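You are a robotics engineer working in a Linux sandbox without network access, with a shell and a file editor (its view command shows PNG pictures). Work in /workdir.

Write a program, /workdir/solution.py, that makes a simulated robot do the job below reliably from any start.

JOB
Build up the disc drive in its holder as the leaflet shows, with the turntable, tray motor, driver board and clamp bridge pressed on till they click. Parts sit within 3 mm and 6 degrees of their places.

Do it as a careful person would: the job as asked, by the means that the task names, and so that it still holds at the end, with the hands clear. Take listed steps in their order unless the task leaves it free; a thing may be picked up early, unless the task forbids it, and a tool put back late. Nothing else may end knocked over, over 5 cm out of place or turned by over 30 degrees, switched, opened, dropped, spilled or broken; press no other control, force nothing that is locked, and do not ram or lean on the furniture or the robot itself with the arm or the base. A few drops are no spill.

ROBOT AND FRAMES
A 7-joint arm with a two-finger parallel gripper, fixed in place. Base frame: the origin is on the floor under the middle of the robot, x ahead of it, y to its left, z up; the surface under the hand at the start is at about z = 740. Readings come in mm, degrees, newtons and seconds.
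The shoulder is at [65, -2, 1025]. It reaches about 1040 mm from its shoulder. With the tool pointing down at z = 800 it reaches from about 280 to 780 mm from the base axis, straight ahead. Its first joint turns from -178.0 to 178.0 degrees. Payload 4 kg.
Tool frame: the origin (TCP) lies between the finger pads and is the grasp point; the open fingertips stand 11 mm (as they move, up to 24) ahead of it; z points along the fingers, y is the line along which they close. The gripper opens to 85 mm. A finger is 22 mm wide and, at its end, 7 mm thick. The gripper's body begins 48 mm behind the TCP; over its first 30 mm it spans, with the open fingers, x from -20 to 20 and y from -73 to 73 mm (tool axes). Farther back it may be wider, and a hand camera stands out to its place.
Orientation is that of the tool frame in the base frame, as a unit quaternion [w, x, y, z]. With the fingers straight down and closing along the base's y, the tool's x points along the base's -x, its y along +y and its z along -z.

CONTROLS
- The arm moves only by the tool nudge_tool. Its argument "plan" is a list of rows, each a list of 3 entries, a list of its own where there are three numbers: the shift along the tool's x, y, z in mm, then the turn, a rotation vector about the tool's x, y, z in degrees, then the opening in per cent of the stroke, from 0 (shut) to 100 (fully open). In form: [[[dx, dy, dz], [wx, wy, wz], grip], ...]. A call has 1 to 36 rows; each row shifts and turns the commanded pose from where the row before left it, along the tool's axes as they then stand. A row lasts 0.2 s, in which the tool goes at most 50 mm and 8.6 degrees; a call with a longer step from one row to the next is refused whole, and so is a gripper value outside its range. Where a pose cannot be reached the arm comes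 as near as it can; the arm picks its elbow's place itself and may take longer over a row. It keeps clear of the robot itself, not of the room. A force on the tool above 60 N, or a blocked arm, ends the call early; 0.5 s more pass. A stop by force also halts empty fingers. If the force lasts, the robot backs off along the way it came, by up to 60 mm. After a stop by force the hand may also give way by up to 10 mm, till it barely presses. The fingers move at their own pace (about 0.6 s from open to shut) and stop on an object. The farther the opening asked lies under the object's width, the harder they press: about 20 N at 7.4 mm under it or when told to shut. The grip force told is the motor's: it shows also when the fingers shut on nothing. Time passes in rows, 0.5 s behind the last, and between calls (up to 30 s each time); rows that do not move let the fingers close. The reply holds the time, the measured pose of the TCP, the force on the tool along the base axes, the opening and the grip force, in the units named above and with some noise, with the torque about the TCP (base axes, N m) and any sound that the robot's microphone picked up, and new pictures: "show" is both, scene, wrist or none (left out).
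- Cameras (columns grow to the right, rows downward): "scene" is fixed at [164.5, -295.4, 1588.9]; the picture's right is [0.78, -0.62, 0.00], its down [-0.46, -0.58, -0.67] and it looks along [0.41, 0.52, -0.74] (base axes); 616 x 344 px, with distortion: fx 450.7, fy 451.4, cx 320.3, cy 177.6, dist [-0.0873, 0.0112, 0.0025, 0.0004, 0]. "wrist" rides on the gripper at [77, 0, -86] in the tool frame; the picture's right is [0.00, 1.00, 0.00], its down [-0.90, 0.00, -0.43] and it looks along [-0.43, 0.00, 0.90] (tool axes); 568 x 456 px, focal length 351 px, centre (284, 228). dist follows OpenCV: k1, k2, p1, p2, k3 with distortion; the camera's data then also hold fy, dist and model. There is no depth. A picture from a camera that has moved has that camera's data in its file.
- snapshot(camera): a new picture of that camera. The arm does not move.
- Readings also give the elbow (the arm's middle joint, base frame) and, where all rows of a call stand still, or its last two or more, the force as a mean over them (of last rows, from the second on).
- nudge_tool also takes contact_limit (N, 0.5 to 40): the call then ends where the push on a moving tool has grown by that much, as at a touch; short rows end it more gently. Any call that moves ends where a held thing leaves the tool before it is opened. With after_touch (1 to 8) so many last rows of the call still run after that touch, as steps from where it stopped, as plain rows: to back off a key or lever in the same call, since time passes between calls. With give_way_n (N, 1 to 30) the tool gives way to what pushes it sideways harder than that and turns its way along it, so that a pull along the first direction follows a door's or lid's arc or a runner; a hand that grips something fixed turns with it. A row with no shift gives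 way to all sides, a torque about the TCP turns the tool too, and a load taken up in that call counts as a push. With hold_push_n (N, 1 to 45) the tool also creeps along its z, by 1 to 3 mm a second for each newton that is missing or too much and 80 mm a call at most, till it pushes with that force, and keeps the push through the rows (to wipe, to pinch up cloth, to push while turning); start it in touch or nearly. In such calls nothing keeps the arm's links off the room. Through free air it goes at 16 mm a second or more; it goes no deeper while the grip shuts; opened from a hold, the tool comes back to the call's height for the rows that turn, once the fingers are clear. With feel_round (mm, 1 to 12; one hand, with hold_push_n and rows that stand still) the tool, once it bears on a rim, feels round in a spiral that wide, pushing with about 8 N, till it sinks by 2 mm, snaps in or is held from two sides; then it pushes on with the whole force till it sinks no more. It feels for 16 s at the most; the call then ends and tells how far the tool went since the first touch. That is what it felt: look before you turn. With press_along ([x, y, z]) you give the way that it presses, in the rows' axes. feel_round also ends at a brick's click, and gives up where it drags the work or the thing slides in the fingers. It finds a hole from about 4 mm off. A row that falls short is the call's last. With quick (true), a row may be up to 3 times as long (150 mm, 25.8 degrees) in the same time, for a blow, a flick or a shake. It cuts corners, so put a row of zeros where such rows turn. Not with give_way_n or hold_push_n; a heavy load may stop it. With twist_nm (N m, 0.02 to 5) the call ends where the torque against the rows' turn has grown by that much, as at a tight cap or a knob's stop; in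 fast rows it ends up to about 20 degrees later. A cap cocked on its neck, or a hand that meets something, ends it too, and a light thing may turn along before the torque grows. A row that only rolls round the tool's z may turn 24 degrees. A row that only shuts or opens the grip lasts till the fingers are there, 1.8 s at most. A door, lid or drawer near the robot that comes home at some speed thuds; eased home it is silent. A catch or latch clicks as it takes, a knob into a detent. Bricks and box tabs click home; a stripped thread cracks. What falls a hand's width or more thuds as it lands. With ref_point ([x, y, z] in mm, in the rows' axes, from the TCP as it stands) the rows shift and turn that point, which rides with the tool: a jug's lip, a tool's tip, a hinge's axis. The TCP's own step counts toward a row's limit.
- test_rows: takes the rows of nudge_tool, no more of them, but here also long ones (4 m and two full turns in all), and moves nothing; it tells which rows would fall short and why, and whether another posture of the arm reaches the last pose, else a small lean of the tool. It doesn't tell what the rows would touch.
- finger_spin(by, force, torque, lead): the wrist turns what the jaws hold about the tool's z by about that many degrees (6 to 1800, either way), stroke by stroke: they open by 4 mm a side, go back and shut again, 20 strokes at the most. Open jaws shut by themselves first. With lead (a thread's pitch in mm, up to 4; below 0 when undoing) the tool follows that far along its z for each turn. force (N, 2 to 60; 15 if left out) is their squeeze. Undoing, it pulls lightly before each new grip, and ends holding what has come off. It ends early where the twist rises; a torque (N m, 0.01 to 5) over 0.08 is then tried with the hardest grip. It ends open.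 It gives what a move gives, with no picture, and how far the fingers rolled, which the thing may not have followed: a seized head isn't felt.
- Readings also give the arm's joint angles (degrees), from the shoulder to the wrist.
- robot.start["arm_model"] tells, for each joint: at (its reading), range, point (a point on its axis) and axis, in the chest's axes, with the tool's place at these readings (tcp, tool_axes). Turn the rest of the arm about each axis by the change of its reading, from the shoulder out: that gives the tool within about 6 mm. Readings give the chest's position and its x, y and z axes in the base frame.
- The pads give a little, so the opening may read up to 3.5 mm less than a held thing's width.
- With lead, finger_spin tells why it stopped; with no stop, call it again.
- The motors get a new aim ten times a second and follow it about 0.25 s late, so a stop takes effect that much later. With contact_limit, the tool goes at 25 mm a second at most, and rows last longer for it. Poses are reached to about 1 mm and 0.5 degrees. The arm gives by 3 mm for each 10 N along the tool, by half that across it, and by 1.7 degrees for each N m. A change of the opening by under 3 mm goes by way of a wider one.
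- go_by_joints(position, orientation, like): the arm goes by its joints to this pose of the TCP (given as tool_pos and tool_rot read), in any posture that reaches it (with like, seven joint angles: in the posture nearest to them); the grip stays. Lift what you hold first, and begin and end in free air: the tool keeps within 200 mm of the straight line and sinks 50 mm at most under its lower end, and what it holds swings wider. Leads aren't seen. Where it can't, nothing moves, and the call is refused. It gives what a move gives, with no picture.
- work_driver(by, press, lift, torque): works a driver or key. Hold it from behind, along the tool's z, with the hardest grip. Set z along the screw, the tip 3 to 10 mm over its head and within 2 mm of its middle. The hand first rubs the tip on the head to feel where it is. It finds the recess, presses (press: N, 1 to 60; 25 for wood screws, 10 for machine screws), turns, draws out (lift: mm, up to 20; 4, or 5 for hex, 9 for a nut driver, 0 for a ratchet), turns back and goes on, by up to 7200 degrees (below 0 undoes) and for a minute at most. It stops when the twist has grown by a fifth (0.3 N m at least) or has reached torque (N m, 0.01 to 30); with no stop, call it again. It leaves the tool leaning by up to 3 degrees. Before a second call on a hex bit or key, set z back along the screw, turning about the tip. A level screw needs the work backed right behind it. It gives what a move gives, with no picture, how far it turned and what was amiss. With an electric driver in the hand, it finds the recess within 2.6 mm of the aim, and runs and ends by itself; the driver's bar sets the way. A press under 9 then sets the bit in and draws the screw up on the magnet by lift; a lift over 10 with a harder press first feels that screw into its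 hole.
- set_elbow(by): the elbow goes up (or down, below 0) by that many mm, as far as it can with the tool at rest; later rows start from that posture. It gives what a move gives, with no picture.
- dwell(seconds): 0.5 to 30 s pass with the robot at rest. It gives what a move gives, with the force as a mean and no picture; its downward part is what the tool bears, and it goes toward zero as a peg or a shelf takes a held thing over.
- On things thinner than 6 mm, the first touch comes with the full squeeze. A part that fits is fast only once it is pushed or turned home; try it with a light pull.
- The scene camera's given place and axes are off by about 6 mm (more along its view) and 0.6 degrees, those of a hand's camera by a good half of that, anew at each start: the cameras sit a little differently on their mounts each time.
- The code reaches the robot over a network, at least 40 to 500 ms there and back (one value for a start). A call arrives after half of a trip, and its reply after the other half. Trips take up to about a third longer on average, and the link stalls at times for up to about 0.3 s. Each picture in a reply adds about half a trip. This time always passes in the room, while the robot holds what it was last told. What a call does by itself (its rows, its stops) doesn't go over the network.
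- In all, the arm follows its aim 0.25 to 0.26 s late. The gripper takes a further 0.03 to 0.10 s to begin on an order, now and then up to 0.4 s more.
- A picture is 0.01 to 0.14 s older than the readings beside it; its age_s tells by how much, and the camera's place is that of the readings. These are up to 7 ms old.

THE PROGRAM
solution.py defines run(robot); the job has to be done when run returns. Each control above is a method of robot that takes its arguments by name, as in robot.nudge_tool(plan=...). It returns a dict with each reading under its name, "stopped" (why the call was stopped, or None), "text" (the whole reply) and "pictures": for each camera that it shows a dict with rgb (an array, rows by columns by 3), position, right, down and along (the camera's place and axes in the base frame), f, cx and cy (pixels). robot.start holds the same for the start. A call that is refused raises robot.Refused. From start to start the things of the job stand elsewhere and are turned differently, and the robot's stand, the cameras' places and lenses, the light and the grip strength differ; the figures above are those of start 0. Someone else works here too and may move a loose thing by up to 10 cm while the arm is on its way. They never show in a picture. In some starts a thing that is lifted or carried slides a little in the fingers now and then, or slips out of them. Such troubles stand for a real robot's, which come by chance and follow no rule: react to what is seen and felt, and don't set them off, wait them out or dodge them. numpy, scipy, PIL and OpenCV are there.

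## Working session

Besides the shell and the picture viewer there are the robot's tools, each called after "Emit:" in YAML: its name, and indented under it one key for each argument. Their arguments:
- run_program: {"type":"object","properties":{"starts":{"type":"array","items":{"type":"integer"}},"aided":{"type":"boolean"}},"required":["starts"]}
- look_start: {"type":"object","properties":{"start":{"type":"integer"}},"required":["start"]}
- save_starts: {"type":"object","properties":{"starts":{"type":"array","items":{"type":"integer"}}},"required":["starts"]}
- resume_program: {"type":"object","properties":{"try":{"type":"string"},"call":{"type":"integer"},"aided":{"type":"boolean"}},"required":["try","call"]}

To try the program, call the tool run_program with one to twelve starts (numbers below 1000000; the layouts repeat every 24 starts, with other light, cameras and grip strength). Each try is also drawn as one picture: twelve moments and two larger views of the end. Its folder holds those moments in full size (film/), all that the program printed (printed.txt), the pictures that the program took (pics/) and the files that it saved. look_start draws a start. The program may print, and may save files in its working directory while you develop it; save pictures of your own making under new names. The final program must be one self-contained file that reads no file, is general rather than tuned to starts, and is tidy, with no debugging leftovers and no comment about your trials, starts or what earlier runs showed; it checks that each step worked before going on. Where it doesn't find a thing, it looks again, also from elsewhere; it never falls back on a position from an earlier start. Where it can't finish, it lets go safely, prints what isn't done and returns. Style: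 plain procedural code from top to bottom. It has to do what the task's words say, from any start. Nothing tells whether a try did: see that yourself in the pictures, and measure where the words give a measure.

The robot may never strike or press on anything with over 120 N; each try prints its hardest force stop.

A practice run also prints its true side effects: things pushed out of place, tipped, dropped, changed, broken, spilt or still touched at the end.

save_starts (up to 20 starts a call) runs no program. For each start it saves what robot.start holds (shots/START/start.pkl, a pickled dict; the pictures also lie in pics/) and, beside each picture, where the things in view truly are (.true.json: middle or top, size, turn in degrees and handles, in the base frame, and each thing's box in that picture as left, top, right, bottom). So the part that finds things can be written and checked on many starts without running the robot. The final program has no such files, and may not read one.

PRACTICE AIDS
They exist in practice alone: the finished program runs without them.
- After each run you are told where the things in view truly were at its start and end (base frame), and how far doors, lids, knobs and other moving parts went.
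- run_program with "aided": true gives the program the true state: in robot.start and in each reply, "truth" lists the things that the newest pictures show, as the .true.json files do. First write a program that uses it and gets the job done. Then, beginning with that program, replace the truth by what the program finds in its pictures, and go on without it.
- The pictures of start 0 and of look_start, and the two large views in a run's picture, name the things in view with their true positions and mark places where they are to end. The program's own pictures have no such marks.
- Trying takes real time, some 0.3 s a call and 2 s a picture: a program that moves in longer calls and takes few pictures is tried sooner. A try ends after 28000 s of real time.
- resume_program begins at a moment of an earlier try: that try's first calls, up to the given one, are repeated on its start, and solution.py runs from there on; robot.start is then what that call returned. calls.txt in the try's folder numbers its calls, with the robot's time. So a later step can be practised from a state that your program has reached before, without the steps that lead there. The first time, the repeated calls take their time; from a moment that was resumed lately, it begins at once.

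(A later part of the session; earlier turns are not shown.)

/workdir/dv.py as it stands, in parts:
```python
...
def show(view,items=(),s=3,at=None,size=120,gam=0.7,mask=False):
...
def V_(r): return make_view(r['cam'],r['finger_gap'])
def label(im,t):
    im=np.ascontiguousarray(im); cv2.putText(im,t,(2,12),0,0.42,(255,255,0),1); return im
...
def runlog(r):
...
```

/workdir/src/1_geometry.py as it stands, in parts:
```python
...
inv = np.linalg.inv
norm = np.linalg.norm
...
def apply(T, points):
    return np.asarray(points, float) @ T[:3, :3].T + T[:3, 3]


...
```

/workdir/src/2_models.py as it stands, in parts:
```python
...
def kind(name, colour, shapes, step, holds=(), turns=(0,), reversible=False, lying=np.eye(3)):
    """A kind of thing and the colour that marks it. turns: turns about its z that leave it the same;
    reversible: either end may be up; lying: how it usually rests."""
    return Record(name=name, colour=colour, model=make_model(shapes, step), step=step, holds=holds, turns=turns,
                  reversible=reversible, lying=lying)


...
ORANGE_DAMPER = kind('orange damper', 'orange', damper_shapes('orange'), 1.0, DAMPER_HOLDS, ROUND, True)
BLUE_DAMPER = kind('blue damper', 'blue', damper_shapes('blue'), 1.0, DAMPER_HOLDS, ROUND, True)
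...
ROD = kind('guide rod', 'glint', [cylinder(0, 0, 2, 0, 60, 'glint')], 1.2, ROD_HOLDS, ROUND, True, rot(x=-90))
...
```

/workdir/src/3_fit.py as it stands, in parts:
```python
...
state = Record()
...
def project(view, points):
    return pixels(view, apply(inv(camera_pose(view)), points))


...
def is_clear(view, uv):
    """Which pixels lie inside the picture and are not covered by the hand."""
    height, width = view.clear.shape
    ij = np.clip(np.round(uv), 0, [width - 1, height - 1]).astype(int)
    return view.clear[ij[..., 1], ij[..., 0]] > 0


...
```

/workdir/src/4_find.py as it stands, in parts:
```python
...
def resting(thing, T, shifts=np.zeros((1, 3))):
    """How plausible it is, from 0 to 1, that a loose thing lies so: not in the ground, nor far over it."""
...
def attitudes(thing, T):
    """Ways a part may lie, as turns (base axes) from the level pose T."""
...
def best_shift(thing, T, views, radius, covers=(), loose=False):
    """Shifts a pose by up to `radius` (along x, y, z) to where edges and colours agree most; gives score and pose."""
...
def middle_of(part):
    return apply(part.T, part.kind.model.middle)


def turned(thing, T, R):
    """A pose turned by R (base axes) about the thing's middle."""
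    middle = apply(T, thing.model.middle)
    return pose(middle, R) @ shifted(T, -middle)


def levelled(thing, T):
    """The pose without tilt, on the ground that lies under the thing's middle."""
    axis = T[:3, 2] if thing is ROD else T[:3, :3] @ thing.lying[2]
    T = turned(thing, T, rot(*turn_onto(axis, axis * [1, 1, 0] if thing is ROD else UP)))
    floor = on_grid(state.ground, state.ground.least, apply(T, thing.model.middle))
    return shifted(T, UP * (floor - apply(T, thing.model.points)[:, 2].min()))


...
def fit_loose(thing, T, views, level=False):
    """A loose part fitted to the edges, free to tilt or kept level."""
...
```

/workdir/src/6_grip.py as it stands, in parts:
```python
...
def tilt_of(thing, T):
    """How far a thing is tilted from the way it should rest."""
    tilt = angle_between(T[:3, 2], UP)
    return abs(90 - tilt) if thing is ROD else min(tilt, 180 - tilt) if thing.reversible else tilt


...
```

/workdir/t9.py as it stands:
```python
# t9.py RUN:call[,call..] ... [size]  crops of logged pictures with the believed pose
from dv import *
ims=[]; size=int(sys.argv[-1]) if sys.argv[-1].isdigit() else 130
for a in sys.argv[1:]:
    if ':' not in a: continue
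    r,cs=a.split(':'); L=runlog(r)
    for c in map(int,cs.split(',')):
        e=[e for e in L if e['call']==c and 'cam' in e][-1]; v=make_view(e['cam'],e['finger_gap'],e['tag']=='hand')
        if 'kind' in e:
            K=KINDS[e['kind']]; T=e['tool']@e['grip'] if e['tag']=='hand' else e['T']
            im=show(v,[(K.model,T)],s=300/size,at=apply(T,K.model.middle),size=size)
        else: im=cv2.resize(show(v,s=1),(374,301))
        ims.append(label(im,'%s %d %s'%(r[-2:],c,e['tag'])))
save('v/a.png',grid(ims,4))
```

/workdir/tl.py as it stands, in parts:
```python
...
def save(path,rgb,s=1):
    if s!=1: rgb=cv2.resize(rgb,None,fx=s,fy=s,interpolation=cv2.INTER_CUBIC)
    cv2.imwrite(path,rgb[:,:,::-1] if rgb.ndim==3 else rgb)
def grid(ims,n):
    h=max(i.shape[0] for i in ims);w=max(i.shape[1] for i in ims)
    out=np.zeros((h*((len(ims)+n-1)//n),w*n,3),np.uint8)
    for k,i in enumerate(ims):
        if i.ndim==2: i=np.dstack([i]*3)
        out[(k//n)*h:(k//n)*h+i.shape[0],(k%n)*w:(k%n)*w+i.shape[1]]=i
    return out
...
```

Emit:
run_program:
  starts: [76,80,81,85,88,73,86,87]

```text
start 76: the program ran to its end; ended at 1499 s after 409 calls; force stops 0; side effects: none; picture: runs/029_start76/film.png
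truly, at the start (base frame, mm): orange damper middle [360.0, 97.0, 745.0], turned -50.0 degrees; blue damper middle [431.0, 69.0, 745.0], turned 78.0 degrees; blue damper middle [450.0, 242.0, 745.0], turned 133.0 degrees; guide rod middle [783.0, 426.0, 747.0], turned -166.0 degrees; guide rod middle [490.0, 306.0, 742.0], turned 56.0 degrees; laser sled middle [805.0, -13.0, 748.0], turned 50.0 degrees; large gear middle [776.0, 347.0, 746.0], turned 153.0 degrees; double gear middle [731.0, 120.0, 757.0], turned -128.0 degrees; disc clamper middle [421.0, 190.0, 749.0], turned -108.0 degrees; turntable middle [651.0, -61.0, 752.0], turned 64.0 degrees; tray motor middle [652.0, 85.0, 757.0], turned 51.0 degrees; driver board middle [730.0, 38.0, 762.0], turned -90.0 degrees; clamp bridge middle [745.0, 514.0, 762.0], turned -91.0 degrees; red plug middle [525.0, -106.0, 746.0], turned 90.0 degrees; white plug middle [566.0, -92.0, 746.0], turned 90.0 degrees; green plug middle [607.0, -102.0, 746.0], turned 90.0 degrees
truly, at the end (base frame, mm): motor deck middle [644.0, 300.0, 768.0], turned -89.0 degrees; guide rod middle [664.0, 318.0, 771.0], turned 94.0 degrees; guide rod middle [664.0, 318.0, 767.0], turned -88.0 degrees; laser sled middle [805.0, -13.0, 748.0], turned 50.0 degrees; large gear middle [776.0, 347.0, 746.0], turned 153.0 degrees; double gear middle [731.0, 120.0, 757.0], turned -128.0 degrees; disc clamper middle [421.0, 190.0, 749.0], turned -108.0 degrees; turntable middle [651.0, -61.0, 752.0], turned 64.0 degrees; tray motor middle [652.0, 85.0, 757.0], turned 51.0 degrees; driver board middle [730.0, 38.0, 762.0], turned -90.0 degrees; drive frame middle [620.0, 300.0, 770.0], turned -90.0 degrees; parts board middle [645.0, 95.0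, 751.0], turned -90.0 degrees; parts board middle [680.0, 515.0, 749.0], turned -91.0 degrees; white plug middle [566.0, -92.0, 746.0], turned 90.0 degrees; disc drive leaflet middle [934.0, 302.0, 873.0], turned -90.0 degrees; orange plug middle [644.0, -86.0, 746.0], turned 170.0 degrees
Trying again: the orange damper is no longer where it was seen
Trying again: the guide rod is not between the fingers
Trying again: the guide rod is no longer where it was seen
Trying again: the guide rod is no longer where it was seen
Trying again: the guide rod is no longer where it was seen
Trying again: the guide rod is no longer where it was seen
Trying again: the guide rod is no longer where it was seen
Trying again: the guide rod is no longer where it was seen
Trying again: the guide rod is no longer where it was seen
Trying again: the guide rod is no longer where it was seen
Trying again: the guide rod would not go in
Stopped, because no guide rod was found. Not built in: guide rod, laser sled, turntable, large gear, tray motor, double gear, driver board, clamp bridge, disc clamper.

start 80: the program ran to its end; ended at 1242 s after 441 calls; force stops 0; side effects: none; picture: runs/029_start80/film.png
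truly, at the start (base frame, mm): orange damper middle [555.0, -101.0, 753.0], turned -96.0 degrees; orange damper middle [713.0, -158.0, 747.0], turned 179.0 degrees; blue damper middle [437.0, -36.0, 745.0], turned 73.0 degrees; blue damper middle [662.0, -79.0, 753.0], turned 12.0 degrees; motor deck middle [415.0, 370.0, 762.0], turned 93.0 degrees; guide rod middle [703.0, 246.0, 742.0], turned -99.0 degrees; guide rod middle [442.0, -14.0, 742.0], turned -157.0 degrees; laser sled middle [428.0, 127.0, 747.0], turned 75.0 degrees; large gear middle [417.0, -122.0, 746.0], turned 127.0 degrees; double gear middle [372.0, 122.0, 749.0], turned 86.0 degrees; disc clamper middle [578.0, -231.0, 753.0], turned -114.0 degrees; turntable middle [747.0, -4.0, 746.0], turned 163.0 degrees; tray motor middle [450.0, -116.0, 750.0], turned -34.0 degrees; driver board middle [680.0, -112.0, 762.0], turned -90.0 degrees; clamp bridge middle [597.0, 365.0, 762.0], turned -86.0 degrees; parts board middle [595.0, -55.0, 751.0], turned -90.0 degrees
truly, at the end (base frame, mm): motor deck middle [594.0, 150.0, 768.0], turned -90.0 degrees; guide rod middle [614.0, 133.0, 767.0], turned -89.0 degrees; guide rod middle [614.0, 167.0, 767.0], turned -90.0 degrees; laser sled middle [613.0, 151.0, 771.0], turned -90.0 degrees; large gear middle [513.0, 120.0, 754.0], turned 156.0 degrees; double gear middle [512.0, 147.0, 757.0], turned 126.0 degrees; disc clamper middle [566.0, 150.0, 795.0], turned -65.0 degrees; tray motor middle [512.0, 170.0, 758.0], turned 34.0 degrees; driver board middle [512.0, 195.0, 762.0], turned -90.0 degrees; clamp bridge middle [566.0, 150.0, 792.0], turned -90.0 degrees; drive frame middle [570.0, 150.0, 770.0], turned -90.0 degrees; parts board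 middle [595.0, -55.0, 751.0], turned -90.0 degrees; parts board middle [532.0, 361.0, 749.0], turned -86.0 degrees; disc drive leaflet middle [883.0, 126.0, 873.0], turned -89.0 degrees; white plug middle [516.0, -242.0, 746.0], turned 90.0 degrees; red plug middle [475.0, -256.0, 746.0], turned 90.0 degrees
The drive is built up.

start 81: the program ran to its end; ended at 3253 s after 942 calls; force stops 0; side effects: none; picture: runs/029_start81/film.png
truly, at the start (base frame, mm): orange damper middle [474.0, 201.0, 745.0], turned -123.0 degrees; orange damper middle [755.0, 194.0, 745.0], turned -56.0 degrees; blue damper middle [688.0, -7.0, 753.0], turned 81.0 degrees; blue damper middle [657.0, 53.0, 747.0], turned 180.0 degrees; motor deck middle [431.0, 394.0, 754.0], turned 144.0 degrees; guide rod middle [654.0, -182.0, 742.0], turned -95.0 degrees; guide rod middle [514.0, -97.0, 742.0], turned -172.0 degrees; laser sled middle [402.0, 27.0, 748.0], turned 95.0 degrees; large gear middle [411.0, -61.0, 746.0], turned 70.0 degrees; double gear middle [845.0, -178.0, 749.0], turned -135.0 degrees; disc clamper middle [457.0, 42.0, 749.0], turned -108.0 degrees; turntable middle [774.0, 85.0, 746.0], turned 112.0 degrees; tray motor middle [413.0, 89.0, 750.0], turned -4.0 degrees; driver board middle [730.0, -112.0, 762.0], turned -90.0 degrees; clamp bridge middle [643.0, 326.0, 762.0], turned -111.0 degrees; white plug middle [566.0, -242.0, 746.0], turned 90.0 degrees
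truly, at the end (base frame, mm): orange damper middle [600.0, 112.0, 753.0], turned -121.0 degrees; motor deck middle [645.0, 149.0, 768.0], turned -90.0 degrees; guide rod middle [665.0, 167.0, 767.0], turned -90.0 degrees; guide rod middle [665.0, 132.0, 767.0], turned -90.0 degrees; laser sled middle [666.0, 149.0, 771.0], turned -90.0 degrees; large gear middle [562.0, 120.0, 754.0], turned 90.0 degrees; double gear middle [562.0, 147.0, 757.0], turned -45.0 degrees; disc clamper middle [616.0, 150.0, 795.0], turned -116.0 degrees; turntable middle [617.0, 150.0, 777.0], turned 113.0 degrees; tray motor middle [562.0, 170.0, 758.0], turned 76.0 degrees; driver board middle [562.0, 195.0, 762.0], turned -90.0 degrees; clamp bridge middle [616.0, 150.0, 792.0], turned -90.0 degrees; drive frame middle [620.0, 150.0, 770.0], turned -90.0 degrees; parts board middle [645.0, -55.0, 751.0], turned -90.0 degrees; parts board middle [582.0, 349.0, 749.0], turned -111.0 degrees; disc drive leaflet middle [936.0, 115.0, 873.0], turned -90.0 degrees
Trying again: the blue damper is no longer where it was seen
Trying again: the guide rod is not between the fingers
Trying again: the fingers met something on the way down
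Trying again: the fingers met something on the way down
Trying again: the fingers met something on the way down
Trying again: the fingers met something on the way down
Trying again: the fingers met something on the way down
Trying again: the fingers met something on the way down
Trying again: the fingers met something on the way down
Trying again: the fingers met something on the way down
Trying again: the guide rod is no longer where it was seen
Trying again: a move ended early (stopped in row 19: the held thing left the tool; the commanded pose is now the measured one)
The drive is built up.

start 85: the program ran to its end; ended at 1455 s after 476 calls; force stops 0; side effects: none; picture: runs/029_start85/film.png
truly, at the start (base frame, mm): orange damper middle [494.0, 180.0, 745.0], turned -93.0 degrees; orange damper middle [763.0, -126.0, 745.0], turned -37.0 degrees; blue damper middle [838.0, 115.0, 747.0], turned -12.0 degrees; blue damper middle [662.0, -117.0, 745.0], turned 89.0 degrees; motor deck middle [594.0, 481.0, 761.0], turned -6.0 degrees; guide rod middle [715.0, -173.0, 742.0], turned -12.0 degrees; guide rod middle [504.0, 3.0, 742.0], turned 175.0 degrees; laser sled middle [538.0, -167.0, 748.0], turned 98.0 degrees; large gear middle [788.0, 289.0, 746.0], turned 88.0 degrees; double gear middle [536.0, 274.0, 749.0], turned 76.0 degrees; disc clamper middle [721.0, 35.0, 757.0], turned 60.0 degrees; turntable middle [455.0, 95.0, 746.0], turned -28.0 degrees; tray motor middle [633.0, 16.0, 757.0], turned 63.0 degrees; driver board middle [803.0, -47.0, 762.0], turned -91.0 degrees; clamp bridge middle [754.0, 442.0, 762.0], turned -81.0 degrees; drive frame middle [670.0, 200.0, 770.0], turned -90.0 degrees
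truly, at the end (base frame, mm): motor deck middle [695.0, 200.0, 768.0], turned -90.0 degrees; guide rod middle [714.0, 182.0, 767.0], turned 90.0 degrees; guide rod middle [715.0, 217.0, 767.0], turned 90.0 degrees; laser sled middle [716.0, 199.0, 771.0], turned -90.0 degrees; large gear middle [612.0, 170.0, 754.0], turned 78.0 degrees; double gear middle [612.0, 197.0, 757.0], turned 136.0 degrees; disc clamper middle [667.0, 200.0, 795.0], turned 51.0 degrees; tray motor middle [612.0, 220.0, 758.0], turned 153.0 degrees; driver board middle [612.0, 245.0, 762.0], turned -90.0 degrees; clamp bridge middle [666.0, 200.0, 792.0], turned -90.0 degrees; drive frame middle [670.0, 200.0, 770.0], turned -90.0 degrees; parts board middle [719.0, 12.0, 751.0], turned -91.0 degrees; parts board middle [690.0, 433.0, 749.0], turned -81.0 degrees; disc drive leaflet middle [978.0, 165.0, 873.0], turned -90.0 degrees; white plug middle [616.0, -192.0, 746.0], turned 90.0 degrees; orange plug middle [698.0, -190.0, 746.0], turned 90.0 degrees
Trying again: a move ended early (stopped in row 7: the held thing left the tool; the commanded pose is now the measured one)
Trying again: the motor deck is not between the fingers
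The drive is built up.

start 88: the program ran to its end; ended at 1525 s after 557 calls; force stops 0; side effects: none; picture: runs/029_start88/film.png
truly, at the start (base frame, mm): orange damper middle [738.0, -57.0, 749.0], turned -135.0 degrees; orange damper middle [477.0, 276.0, 745.0], turned 87.0 degrees; blue damper middle [788.0, 76.0, 745.0], turned -173.0 degrees; blue damper middle [482.0, 44.0, 745.0], turned 98.0 degrees; motor deck middle [528.0, 535.0, 763.0], turned -54.0 degrees; guide rod middle [641.0, 122.0, 750.0], turned 45.0 degrees; guide rod middle [508.0, -12.0, 747.0], turned -63.0 degrees; laser sled middle [605.0, -101.0, 748.0], turned -68.0 degrees; large gear middle [820.0, 9.0, 746.0], turned -66.0 degrees; double gear middle [404.0, 132.0, 749.0], turned -51.0 degrees; disc clamper middle [753.0, 198.0, 749.0], turned -147.0 degrees; turntable middle [759.0, 347.0, 746.0], turned 114.0 degrees; tray motor middle [468.0, 152.0, 750.0], turned 153.0 degrees; driver board middle [730.0, -12.0, 762.0], turned -90.0 degrees; clamp bridge middle [656.0, 478.0, 762.0], turned -91.0 degrees; parts board middle [645.0, 45.0, 751.0], turned -90.0 degrees
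truly, at the end (base frame, mm): motor deck middle [645.0, 251.0, 768.0], turned -90.0 degrees; guide rod middle [664.0, 268.0, 767.0], turned 90.0 degrees; guide rod middle [665.0, 234.0, 767.0], turned -90.0 degrees; laser sled middle [665.0, 252.0, 771.0], turned -90.0 degrees; large gear middle [562.0, 221.0, 754.0], turned 72.0 degrees; double gear middle [562.0, 248.0, 757.0], turned -41.0 degrees; disc clamper middle [617.0, 251.0, 795.0], turned -157.0 degrees; tray motor middle [562.0, 270.0, 758.0], turned -137.0 degrees; driver board middle [562.0, 295.0, 762.0], turned -90.0 degrees; clamp bridge middle [616.0, 251.0, 792.0], turned -90.0 degrees; drive frame middle [620.0, 251.0, 770.0], turned -90.0 degrees; parts board middle [645.0, 45.0, 751.0], turned -90.0 degrees; parts board middle [591.0, 479.0, 749.0], turned -91.0 degrees; disc drive leaflet middle [911.0, 324.0, 873.0], turned -88.0 degrees; white plug middle [566.0, -142.0, 746.0], turned 90.0 degrees; orange plug middle [648.0, -140.0, 746.0], turned 90.0 degrees
Trying again: the blue damper is no longer where it was seen
Trying again: a move ended early (stopped in row 10: the held thing left the tool; the commanded pose is now the measured one)
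Trying again: a move ended early (stopped in row 15: the held thing left the tool; the commanded pose is now the measured one)
Trying again: the large gear is no longer where it was seen
Trying again: the large gear is no longer where it was seen
The drive is built up.

start 73: the program ran to its end; ended at 1285 s after 447 calls; force stops 0; side effects: none; picture: runs/029_start73/film.png
truly, at the start (base frame, mm): orange damper middle [430.0, 167.0, 745.0], turned -74.0 degrees; orange damper middle [884.0, -4.0, 745.0], turned -45.0 degrees; blue damper middle [591.0, 54.0, 753.0], turned 55.0 degrees; blue damper middle [536.0, 178.0, 745.0], turned -94.0 degrees; motor deck middle [557.0, 495.0, 767.0], turned 105.0 degrees; guide rod middle [703.0, -33.0, 742.0], turned 136.0 degrees; guide rod middle [654.0, 126.0, 750.0], turned 98.0 degrees; laser sled middle [875.0, 57.0, 748.0], turned 82.0 degrees; large gear middle [503.0, 335.0, 746.0], turned -100.0 degrees; double gear middle [482.0, -46.0, 749.0], turned 53.0 degrees; disc clamper middle [637.0, -34.0, 749.0], turned -63.0 degrees; turntable middle [484.0, 179.0, 746.0], turned -26.0 degrees; tray motor middle [757.0, 101.0, 757.0], turned -90.0 degrees; driver board middle [780.0, 38.0, 762.0], turned -90.0 degrees; clamp bridge middle [667.0, 476.0, 762.0], turned -118.0 degrees; red plug middle [575.0, -106.0, 746.0], turned 90.0 degrees
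truly, at the end (base frame, mm): motor deck middle [695.0, 300.0, 768.0], turned -90.0 degrees; guide rod middle [715.0, 317.0, 767.0], turned 90.0 degrees; guide rod middle [715.0, 283.0, 767.0], turned 90.0 degrees; laser sled middle [714.0, 301.0, 771.0], turned -90.0 degrees; large gear middle [612.0, 270.0, 754.0], turned -120.0 degrees; double gear middle [612.0, 298.0, 757.0], turned 154.0 degrees; disc clamper middle [665.0, 301.0, 795.0], turned -66.0 degrees; tray motor middle [612.0, 320.0, 758.0], turned -70.0 degrees; driver board middle [612.0, 346.0, 762.0], turned -89.0 degrees; clamp bridge middle [666.0, 301.0, 792.0], turned -90.0 degrees; drive frame middle [670.0, 301.0, 770.0], turned -90.0 degrees; parts board middle [695.0, 95.0, 751.0], turned -90.0 degrees; parts board middle [610.0, 507.0, 749.0], turned -118.0 degrees; disc drive leaflet middle [972.0, 344.0, 873.0], turned -95.0 degrees; white plug middle [616.0, -92.0, 746.0], turned 90.0 degrees; orange plug middle [698.0, -90.0, 746.0], turned 90.0 degrees
Trying again: a move ended early (stopped in row 8: the held thing left the tool; the commanded pose is now the measured one)
Trying again: a move ended early (stopped in row 22: the held thing left the tool; the commanded pose is now the measured one)
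Trying again: the guide rod is no longer where it was seen
The drive is built up.

start 86: the program ran to its end; ended at 1077 s after 395 calls; force stops 0; side effects: none; picture: runs/029_start86/film.png
truly, at the start (base frame, mm): orange damper middle [363.0, 108.0, 745.0], turned 144.0 degrees; orange damper middle [751.0, 188.0, 745.0], turned 0.0 degrees; blue damper middle [397.0, 107.0, 745.0], turned 88.0 degrees; blue damper middle [756.0, -24.0, 745.0], turned -130.0 degrees; motor deck middle [526.0, 510.0, 756.0], turned 102.0 degrees; guide rod middle [520.0, -82.0, 750.0], turned -115.0 degrees; guide rod middle [760.0, -118.0, 742.0], turned 158.0 degrees; laser sled middle [461.0, -141.0, 748.0], turned -24.0 degrees; large gear middle [586.0, 94.0, 753.0], turned 37.0 degrees; double gear middle [704.0, 142.0, 749.0], turned 90.0 degrees; disc clamper middle [422.0, 161.0, 749.0], turned -31.0 degrees; turntable middle [493.0, 105.0, 752.0], turned 95.0 degrees; tray motor middle [678.0, -150.0, 750.0], turned 138.0 degrees; driver board middle [680.0, -62.0, 762.0], turned -90.0 degrees; clamp bridge middle [641.0, 452.0, 762.0], turned -76.0 degrees; drive frame middle [570.0, 200.0, 770.0], turned -90.0 degrees
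truly, at the end (base frame, mm): motor deck middle [594.0, 201.0, 768.0], turned -90.0 degrees; guide rod middle [614.0, 183.0, 767.0], turned 90.0 degrees; guide rod middle [614.0, 217.0, 767.0], turned 90.0 degrees; laser sled middle [614.0, 201.0, 771.0], turned -91.0 degrees; large gear middle [512.0, 171.0, 754.0], turned -31.0 degrees; double gear middle [512.0, 198.0, 757.0], turned 169.0 degrees; disc clamper middle [567.0, 201.0, 795.0], turned -51.0 degrees; tray motor middle [512.0, 220.0, 758.0], turned -122.0 degrees; driver board middle [512.0, 245.0, 762.0], turned -90.0 degrees; clamp bridge middle [566.0, 200.0, 792.0], turned -90.0 degrees; drive frame middle [570.0, 200.0, 770.0], turned -90.0 degrees; parts board middle [595.0, -5.0, 751.0], turned -90.0 degrees; parts board middle [578.0, 437.0, 749.0], turned -76.0 degrees; disc drive leaflet middle [882.0, 202.0, 873.0], turned -89.0 degrees; white plug middle [516.0, -192.0, 746.0], turned 90.0 degrees; orange plug middle [598.0, -190.0, 746.0], turned 90.0 degrees
Trying again: the guide rod is not between the fingers
The drive is built up.

start 87: the program ran to its end; ended at 1129 s after 412 calls; force stops 0; side effects: none; picture: runs/029_start87/film.png
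truly, at the start (base frame, mm): orange damper middle [345.0, -35.0, 745.0], turned 128.0 degrees; orange damper middle [738.0, 18.0, 745.0], turned -148.0 degrees; blue damper middle [422.0, 35.0, 745.0], turned -171.0 degrees; blue damper middle [604.0, -181.0, 753.0], turned -151.0 degrees; motor deck middle [440.0, 297.0, 759.0], turned 130.0 degrees; guide rod middle [590.0, -177.0, 750.0], turned -170.0 degrees; guide rod middle [717.0, 91.0, 742.0], turned -46.0 degrees; laser sled middle [736.0, -45.0, 749.0], turned -27.0 degrees; large gear middle [838.0, -183.0, 746.0], turned 31.0 degrees; double gear middle [766.0, -202.0, 749.0], turned 34.0 degrees; disc clamper middle [402.0, -200.0, 749.0], turned -95.0 degrees; turntable middle [670.0, -240.0, 746.0], turned 175.0 degrees; tray motor middle [396.0, 107.0, 750.0], turned -116.0 degrees; driver board middle [680.0, -162.0, 762.0], turned -90.0 degrees; clamp bridge middle [643.0, 335.0, 762.0], turned -76.0 degrees; white plug middle [516.0, -292.0, 746.0], turned 90.0 degrees
truly, at the end (base frame, mm): motor deck middle [594.0, 101.0, 768.0], turned -90.0 degrees; guide rod middle [614.0, 84.0, 767.0], turned 90.0 degrees; guide rod middle [614.0, 118.0, 767.0], turned -90.0 degrees; laser sled middle [614.0, 101.0, 771.0], turned -90.0 degrees; large gear middle [512.0, 70.0, 754.0], turned 32.0 degrees; double gear middle [512.0, 97.0, 757.0], turned 114.0 degrees; disc clamper middle [566.0, 100.0, 795.0], turned -66.0 degrees; tray motor middle [512.0, 120.0, 758.0], turned -46.0 degrees; driver board middle [512.0, 145.0, 762.0], turned -89.0 degrees; clamp bridge middle [566.0, 100.0, 792.0], turned -90.0 degrees; drive frame middle [570.0, 100.0, 770.0], turned -90.0 degrees; parts board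 middle [595.0, -105.0, 751.0], turned -90.0 degrees; parts board middle [580.0, 319.0, 749.0], turned -76.0 degrees; disc drive leaflet middle [879.0, 100.0, 873.0], turned -90.0 degrees; white plug middle [516.0, -292.0, 746.0], turned 90.0 degrees; orange plug middle [598.0, -290.0, 746.0], turned 90.0 degrees
Trying again: the blue damper is no longer where it was seen
Trying again: a move ended early (stopped in row 18: the held thing left the tool; the commanded pose is now the measured one)
Trying again: the laser sled is not seen in its seat
Trying again: the disc clamper is no longer where it was seen
The drive is built up.
```

```bash
cd /workdir; ./sm2.sh 029 | cut -c1-200; grep -h "checkpoint 14" runs/029*/say.txt
```

```text
== runs/029_start73
100 damper s.91 (884,-4,745) t0 c4 seat l25>25 !109  tool; commanded pose is now measured one)
119 damper s.68 (779,-82,747) t90 c3 ASIDE l15>45
154 deck s.76 (557,495,766) t12 c1 seat l12>0 p2 p1 ok?0.84
179 rod s.61 (703,-33,742) t0 c1 seat l8>8 dn-1 !190  tool; commanded pose is now measured one)
202 rod s.67 (718,308,763) t0 c2 seat l8>8 !203 guide rod is no longer where it was seen
265 sled s.71 (875,57,747) t0 c11 ASIDE l28>25
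attempts 20 443:1277/382 seated 0.79 0.57 [-0.3 -0.7 -0.7] [-0
== runs/029_start76
72 damper s.84 (360,96,745) t0 c3 seat l8>8 !74 ange damper is no longer where it was seen
103 damper s.71 (585,390,748) t22 c0 ASIDE l13>8
159 rod s.74 (490,305,742) t0 c0 seat l0>0 dn-1 !173 guide rod is not between fingers
183 rod s.45 (623,347,758) t0 c160 ASIDE l40>0 !184 guide rod is no longer where it was seen
193 rod s.55 (625,347,750) t0 c437 ASIDE l30>0 !195 guide rod is no longer where it was seen
203 rod s.52 (672,289,763) t0 c0 seat l0>0 !205 guide rod is no longer where it was seen
216 rod s.45 (653,289,763) t0 c1 seat l8>8 !217 guide rod is no longer where it was seen
225 rod s.47 (623,346,763) t4 c5 ASIDE l5>0 !226 guide rod is no longer where it was seen
235 rod s.50 (663,289,763) t0 c0 seat l0>0 !237 guide rod is no longer where it was seen
246 rod s.42 (621,253,761) t0 c35 ASIDE l50>0 !247 guide rod is no longer where it was seen
256 rod s.53 (675,347,750) t0 c416 ASIDE l30>0 !258 guide rod is no longer where it was seen
266 rod s.48 (783,425,749) t13 c10 seat l24>0 dn-1 p5 p3 p4 p4 p4 p4 !305 guide rod would not go in
315 rod s.97 (359,300,742) t0 c0 seat l0>0 dn-0 p3 p1 ok?True !405 TROUBLE no guide rod was found
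attempts 18 405:1484/641 TROUBLE no guide rod was found
== runs/029_start80
76 damper s.86 (555,-101,753) t0 c3 seat l0>0 p2 p2 ok?0.75
96 damper s.58 (712,-158,747) t90 c4 ASIDE l15>55
135 deck s.71 (415,370,762) t15 c2 seat l15>0 slid 4.50 2.21 p1 ok?0.80
299 motor s.37 (450,-116,750) t137 c10 ASIDE l49>55
405 clamper s.39 (577,-231,754) t90 c34 ASIDE l25>45
attempts 18 437:1234/401 seated 0.72 0.55 [-0.17 -0.61 -0.11] 
== runs/029_start81
35 damper s.86 (688,-7,753) t0 c2 seat l8>8 !36 blue damper is no longer where it was seen
58 damper s.60 (657,53,747) t90 c6 ASIDE l25>35
177 rod s.55 (514,-98,742) t0 c11 seat l16>16 dn1 EMPTY !186 guide rod is not between fingers
236 rod s.28 (518,-97,742) t0 c24 ASIDE l0>0 dn5 !244 fingers met something on way down by joints [18.2, -6.4, 50.4, 130.1, 9.6, 39.4, -10.7]
299 rod s.31 (518,-97,742) t0 c37 ASIDE l0>0 dn6 !304 fingers met something on way down
351 rod s.31 (518,-97,742) t0 c53 ASIDE l0>0 dn6 !359 fingers met something on way down
410 rod s.31 (518,-97,742) t0 c61 ASIDE l0>0 dn6 !417 fingers met something on way down by joints [27.6, -7.6, 59.0, 130.4, 12.5, 38.9, -13.4]
468 rod s.31 (518,-97,742) t0 c73 ASIDE l0>0 dn7 !472 fingers met something on way down
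521 rod s.31 (518,-97,742) t0 c90 ASIDE l0>0 dn5 !528 fingers met something on way down
578 rod s.31 (518,-97,742) t0 c60 ASIDE l0>0 dn6 !584 fingers met something on way down
634 rod s.31 (518,-97,742) t0 c107 ASIDE l0>0 dn7 !642 fingers met something on way down
683 rod s.30 (518,-97,742) t0 c125 ASIDE l45>45 !684 guide rod is no longer where it was seen
733 rod s.29 (518,-97,742) t0 c30 ASIDE l35>35 dn1 !744  tool; commanded pose is now measured one)
attempts 28 938:3246/1637 seated 0.74 0.57 [ 0.41 -0.4 0.45] [
== runs/029_start85
94 damper s.38 (838,115,745) t0 c4 seat l16>16 !101  tool; commanded pose is now measured one)
107 damper s.57 (798,146,747) t90 c3 ASIDE l15>45
181 deck s.75 (594,480,761) t11 c4 seat l4>8 !189 motor deck is not between fingers
195 deck s.76 (595,479,761) t11 c4 seat l30>25 ok?0.76
271 rod s.31 (716,-172,742) t0 c6 ASIDE l0>0 dn-1
310 sled s.48 (539,-167,747) t0 c1 seat l0>0 p2 p2 ok?0.56
attempts 19 472:1446/493 seated 0.69 0.52 [-0.04 0.77 0.02] [-
== runs/029_start86
117 deck s.78 (525,510,756) t8 c3 seat l16>25 ok?0.83
165 rod s.61 (520,-82,750) t0 c0 seat l0>0 dn-1 EMPTY !174 guide rod is not between fingers
229 turntable s.58 (493,105,753) t7 c0 seat l7>0 ok?0.79
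250 gear s.71 (586,94,753) t23 c0 ASIDE l23>0
287 motor s.54 (678,-150,750) t0 c2 seat l0>0 POP ok?0.51 P ok?0.64
attempts 17 391:1070/333 seated 0.74 0.56 [-0.44 0.37 -0.27] [
== runs/029_start87
54 damper s.72 (422,36,745) t0 c2 seat l8>8 !55 blue damper is no longer where it was seen
127 deck s.66 (440,297,759) t11 c2 seat l11>0 ok?0.79
178 rod s.52 (589,-177,750) t0 c0 seat l0>0 dn-1 !189  tool; commanded pose is now measured one)
225 sled s.60 (736,-44,749) t7 c1 seat l2>8 p2 p1 ok?0.27 !245 laser sled is not seen in its seat
385 clamper s.72 (402,-199,750) t0 c1 seat l0>0 !386 isc clamper is no longer where it was seen
attempts 19 408:1121/346 seated 0.72 0.53 [ 0.08 -0.44 -0.37] 
== runs/029_start88
39 damper s.80 (482,44,745) t0 c3 seat l0>0 !40 blue damper is no longer where it was seen
89 damper s.91 (478,276,745) t0 c3 seat l0>0 p2 p2 ok?0.76
109 damper s.71 (738,-58,749) t38 c1 ASIDE l22>16
143 deck s.76 (528,534,762) t11 c4 seat l17>25 !152  tool; commanded pose is now measured one)
159 deck s.74 (579,415,760) t13 c0 seat l13>0 ok?0.84
201 rod s.61 (507,-13,747) t8 c1 seat l8>0 ok?True
265 gear s.86 (820,9,746) t0 c1 seat l8>8 !274  tool; commanded pose is now measured one)
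280 gear s.64 (654,128,755) t180 c14 ASIDE l55>45
295 gear s.64 (337,221,746) t180 c14 ASIDE l55>45
311 gear s.65 (339,227,746) t180 c14 ASIDE l55>45
326 gear s.65 (331,226,746) t179 c14 ASIDE l55>45
340 gear s.66 (327,234,747) t180 c14 ASIDE l55>45
356 gear s.65 (331,232,746) t180 c14 ASIDE l55>45
371 gear s.66 (331,234,747) t180 c14 ASIDE l55>45
412 gear s.44 (362,248,760) t90 c4 ASIDE l45>35 !413 large gear is no longer where it was seen
418 gear s.44 (358,245,760) t90 c5 ASIDE l15>35 !419 large gear is no longer where it was seen
424 gear s.55 (358,245,760) t90 c5 ASIDE l15>35
attempts 29 553:1518/507 seated 0.75 0.56 [-0.67 1.06 0.68] [ 
423:1222/366 ---- checkpoint 14 323360 238668
402:1114/349 ---- checkpoint 14 322708 230404
918:3208/1632 ---- checkpoint 14 335104 247792
454:1389/474 ---- checkpoint 14 353892 247540
371:1006/303 ---- checkpoint 14 330648 234576
382:1057/328 ---- checkpoint 14 327336 235412
534:1470/491 ---- checkpoint 14 325912 223452
```

```bash
cd /workdir; grep -E '^(16[5-9]|17[0-9]):' runs/029_start76/say.txt | cut -c1-150; export OMP_NUM_THREADS=1 OPENBLAS_NUM_THREADS=1; python t9.py 029_start81:177,236 029_start80:299,405 029_start85:94,271 029_start87:225,245 026_start66:192 029_start76:183,203 029_start86:165 110
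```

```text
165:429/93 down True [-0.89 -0.59 -0.64]
168:434/93 shut 4.00 [-1.2, -0.8, 3.2]
168:434/93 in hand 4.00 0.42 [-0.  0. -0.]
170:439/94 in hand 3.50 0.55 [-0.   -0.11 -0.  ]
173:444/94 lowered [0.39 0.11 3.25] [0.6, 0.9, 3.1]
173:444/94 MISHAP the guide rod is not between the fingers
```

View /workdir/v/a.png

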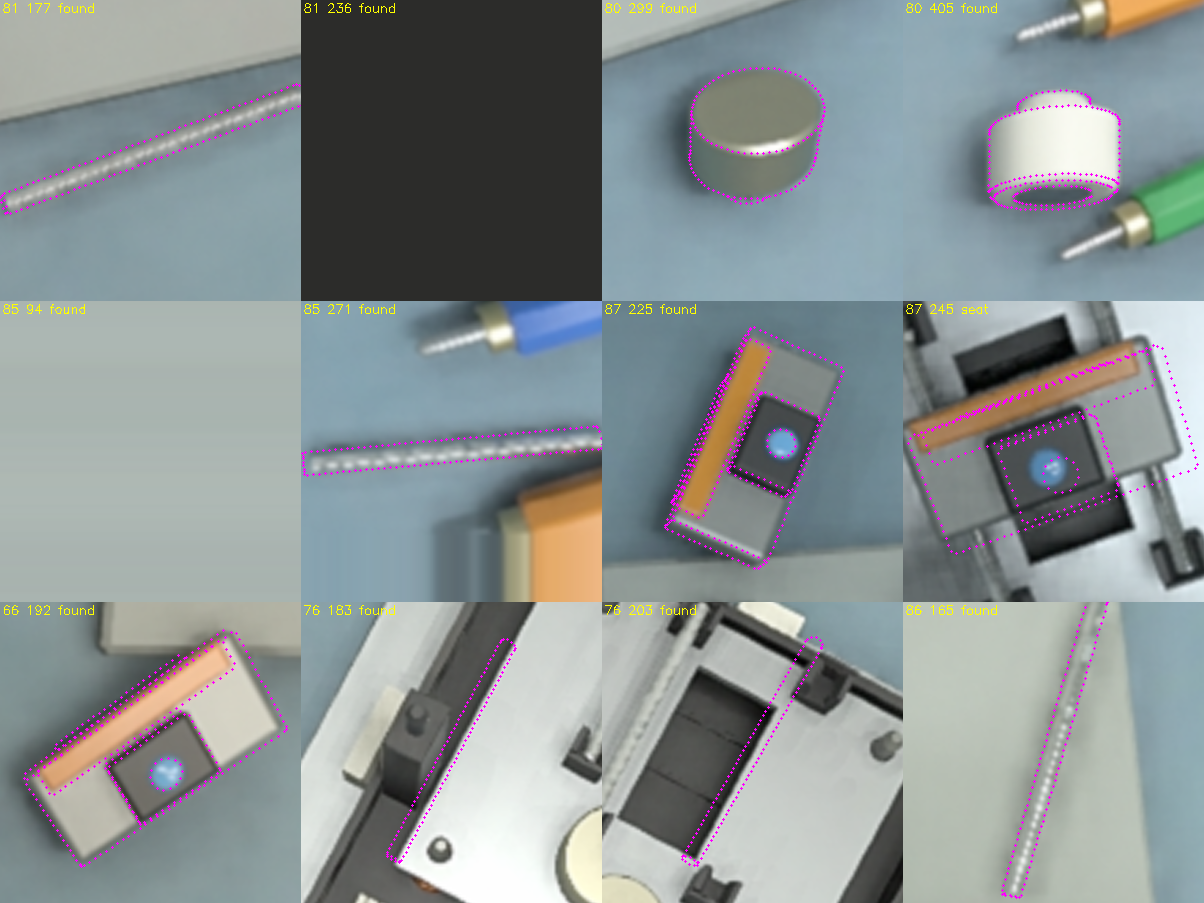

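```bash
cd /workdir; grep -E 'guide rod 0' runs/029_start81/say.txt | cut -c1-170; cat > t36.py <<'P'
from dv import *
L=runlog('029_start81'); ims=[]
B=state.boards[0]
for c in (177,):
  for e in [e for e in L if e['tag'] in('view','found','before') and 186<=e['call']<=240 and norm(e['tool'][:2,3]-[518,-97])<120 and e['tool'][2,3]<900][-4:]:
    f=[x for x in L if x['call']==236 and x['tag']=='found'][0]
    ims.append(label(show(V_(e),[(ROD.model,f['T']),(B.kind.model,B.T)],s=2.4,at=apply(f['T'],ROD.model.middle),size=150),str(e['call'])))
print(apply(inv(B.T),apply(f['T'],[[0,0,0],[0,0,60]])))
L=runlog('029_start85'); f=[x for x in L if x['call']==94 and x['tag']=='found'][0]; p=apply(f['T'],BLUE_DAMPER.model.middle)
for e in [e for e in L if e['call']<=95 and 'cam' in e and is_clear(V_(e),project(V_(e),p)) and e['call']>33][-4:]:
    ims.append(label(show(V_(e),[(BLUE_DAMPER.model,f['T'])],s=6,at=p,size=60),str(e['call'])))
save('v/a.png',grid(ims,4))
P
export OMP_NUM_THREADS=1 OPENBLAS_NUM_THREADS=1; python t36.py
```

```text
153:427/120 guide rod 0.70 [ 654.08 -181.81  741.9 ] tilt 0.00 cost 0.05 True 4 6 0 (-5.49 [-0. -0.  0.]) (0.01 [ 0.   -0.01  0.  ])
177:499/169 guide rod 0.55 [514.5  -97.52 741.9 ] tilt 0.00 cost 10.85 True 4 1.60 0 (-82.02 [15.84  2.22 -0.  ]) (0.01 [-0.   15.99  0.  ])
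236:745/332 guide rod 0.28 [517.96 -96.72 741.9 ] tilt 0.00 cost 23.59 False 60 3 0 (7.50 [-0. -0.  0.]) (27.25 [-0. -0.  0.])
299:1023/504 guide rod 0.31 [517.99 -96.82 741.9 ] tilt 0.00 cost 36.72 False 60 3 0 (7.00 [-0.  0.  0.]) (27.25 [-0. -0.  0.])
351:1247/648 guide rod 0.31 [518.02 -97.2  741.9 ] tilt 0.00 cost 52.98 False 60 3 0 (7.50 [ 0.  0. -0.]) (27.25 [-0. -0.  0.])
410:1482/780 guide rod 0.31 [518.02 -96.59 741.9 ] tilt 0.00 cost 60.99 False 60 1.60 0 (7.00 [ 0.  0. -0.]) (27.25 [-0. -0.  0.])
468:1696/904 guide rod 0.31 [518.15 -97.   741.9 ] tilt 0.00 cost 72.59 False 60 1.60 0 (7.00 [-0. -0.  0.]) (27.25 [-0. -0.  0.])
521:1913/1036 guide rod 0.31 [518.19 -96.87 741.9 ] tilt 0.00 cost 89.52 False 60 3 0 (7.00 [ 0.  0. -0.]) (27.25 [-0. -0.  0.])
578:2115/1140 guide rod 0.31 [518.11 -96.69 741.9 ] tilt 0.00 cost 60.12 False 60 3 0 (7.00 [-0. -0.  0.]) (27.25 [-0. -0.  0.])
634:2330/1257 guide rod 0.31 [518.05 -96.59 741.9 ] tilt 0.00 cost 107.37 False 60 1.60 0 (7.00 [-0.  0.  0.]) (27.25 [-0. -0.  0.])
683:2513/1359 guide rod 0.30 [518.26 -96.73 741.9 ] tilt 0.00 cost 125.11 False 4 1.60 0 (-82.50 [-44.62  -5.87   0.  ]) (107.25 [42.98 13.35 -0.  ])
733:2726/1491 guide rod 0.29 [518.25 -96.85 741.9 ] tilt 0.00 cost 29.88 False 4 1.60 0 (-83.00 [-34.74  -4.26   0.  ]) (107.25 [33.43 10.38 -0.  ])
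750:2780/1495 guide rod 0.66 [475.4   66.38 741.9 ] tilt 0.00 cost 2.96 True 4 6 0 (0.50 [-0.  0.  0.]) (0.01 [ 0.   -0.01  0.  ])
[[  71.2  -123.26   -6.09]
 [  11.71 -131.06   -6.09]]
```

View /workdir/v/a.png

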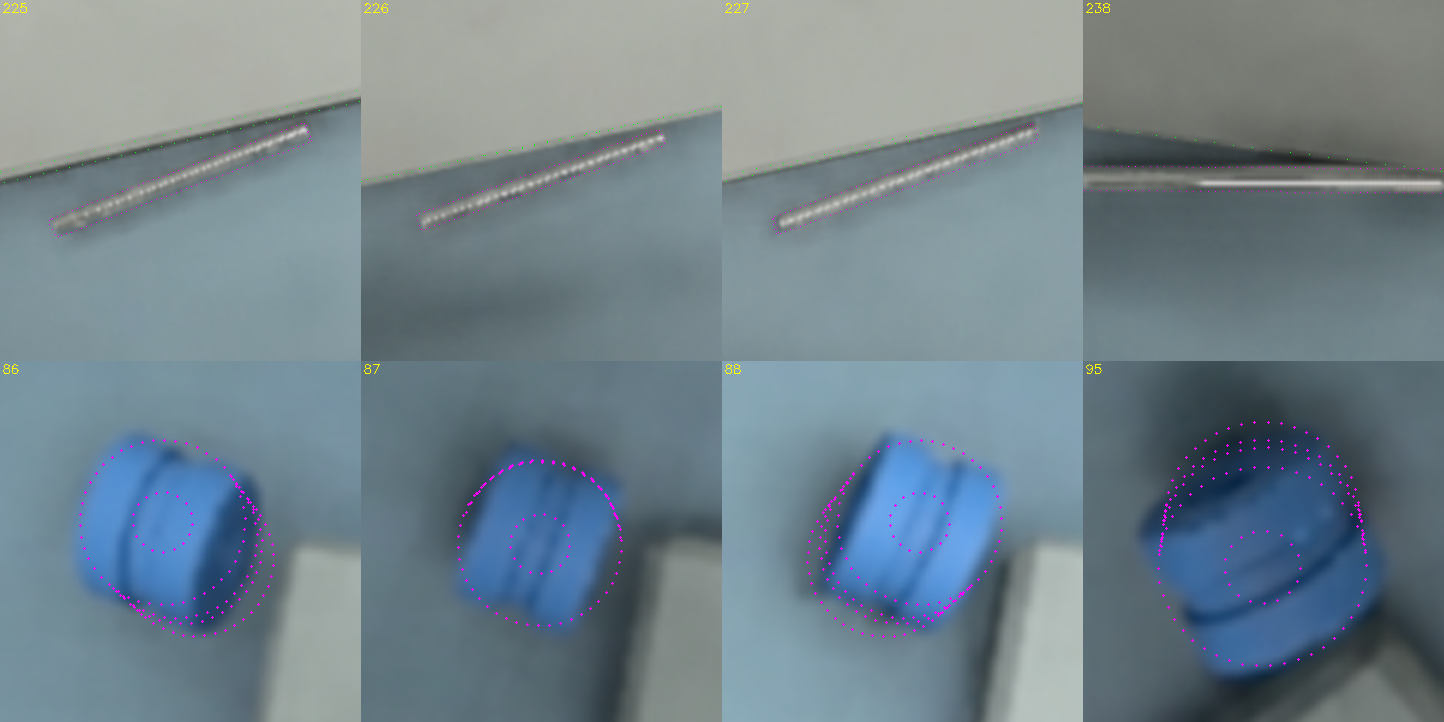

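```bash
cd /workdir; cat > t37.py <<'P'
from dv import *
ims=[]
for r,c,K,cs in (('029_start85',94,BLUE_DAMPER,(86,87,88)),('024_start7',233,ORANGE_DAMPER,None),('024_start11',107,BLUE_DAMPER,None)):
    L=runlog(r); f=[x for x in L if x['call']==c and x['tag']=='found'][0]; p=apply(f['T'],K.model.middle)
    E=[e for e in L if e['call'] in cs] if cs else [e for e in L if e['call']<=c and 'cam' in e and norm(e['tool'][:2,3]-p[:2])<110 and e['tool'][2,3]<900][-3:]
    V=[V_(e) for e in E]; level=levelled(K,f['T'])
    G=[turned(K,level,R) for R in attitudes(K,level)]
    ranked=sorted((best_shift(K,T,V,(7,)*3,state.covers,True) for T in G),key=lambda r:-r[0]); print(r)
    best=None
    for k,(s,T) in enumerate(ranked):
        q=fit_loose(K,T,V)
        if k<8 or q.score>0.4: print(k,'%.2f'%s,'%.0f'%tilt_of(K,T),'-> %.2f %.0f'%(q.score,tilt_of(K,q.T)),middle_of(q).round(1),'%.2f'%resting(K,q.T)[0])
        if best is None or q.score>best.score: best=q
    ims+=[show(v,[(K.model,best.T)],s=4,at=p,size=60) for v in V]
save('v/a.png',grid(ims,6))
P
export OMP_NUM_THREADS=1 OPENBLAS_NUM_THREADS=1; python t37.py
```

```text
029_start85
0 2.12 25 -> 0.30 25 [839.5 114.5 747.4] 1.00
1 2.11 0 -> 0.31 1 [839.2 113.6 746.3] 1.00
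2 2.08 50 -> 0.34 52 [837.5 114.4 749.2] 1.00
3 2.08 25 -> 0.28 21 [838.4 114.6 748.3] 1.00
4 2.07 25 -> 0.30 22 [838.4 115.6 746.6] 1.00
5 2.01 25 -> 0.29 24 [837.8 113.7 746.7] 1.00
6 2.00 25 -> 0.30 29 [838.1 114.8 747.2] 1.00
7 1.92 90 -> 0.46 89 [838.3 114.7 747.6] 1.00
11 1.86 90 -> 0.46 89 [838.3 114.6 747.6] 1.00
024_start7
0 2.55 25 -> 0.27 19 [408.4 311.1 748.9] 0.99
1 2.52 25 -> 0.30 21 [408.7 310.2 746.9] 1.00
2 2.51 0 -> 0.27 3 [407.9 310.6 745.7] 1.00
3 2.43 50 -> 0.32 55 [409.1 309.7 748.3] 1.00
4 2.39 50 -> 0.33 51 [406.9 311.7 749.1] 1.00
5 2.38 25 -> 0.33 19 [407.8 311.2 746.2] 0.99
6 2.37 25 -> 0.24 19 [406.9 310.4 749.9] 0.84
7 2.31 25 -> 0.22 24 [407.8 309.9 746.8] 1.00
10 2.10 90 -> 0.46 90 [408.  310.5 748.1] 1.00
11 2.06 90 -> 0.46 90 [408.1 310.6 747.4] 1.00
024_start11
0 2.13 25 -> 0.30 20 [624.3 188.8 756.5] 1.00
1 2.03 25 -> 0.30 22 [623.1 189.8 754.6] 1.00
2 2.00 25 -> 0.31 22 [622.9 189.6 754.9] 1.00
3 2.00 0 -> 0.29 4 [624.2 190.2 753.4] 1.00
4 1.91 50 -> 0.30 50 [623.2 190.  756.7] 1.00
5 1.90 25 -> 0.31 23 [623.6 187.9 756.2] 1.00
6 1.89 50 -> 0.22 48 [623.4 188.  754.3] 0.66
7 1.87 25 -> 0.28 23 [622.9 189.6 754.9] 1.00
10 1.75 90 -> 0.46 90 [623.5 188.9 756. ] 1.00
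11 1.71 90 -> 0.44 90 [623.5 189.  756. ] 1.00
```

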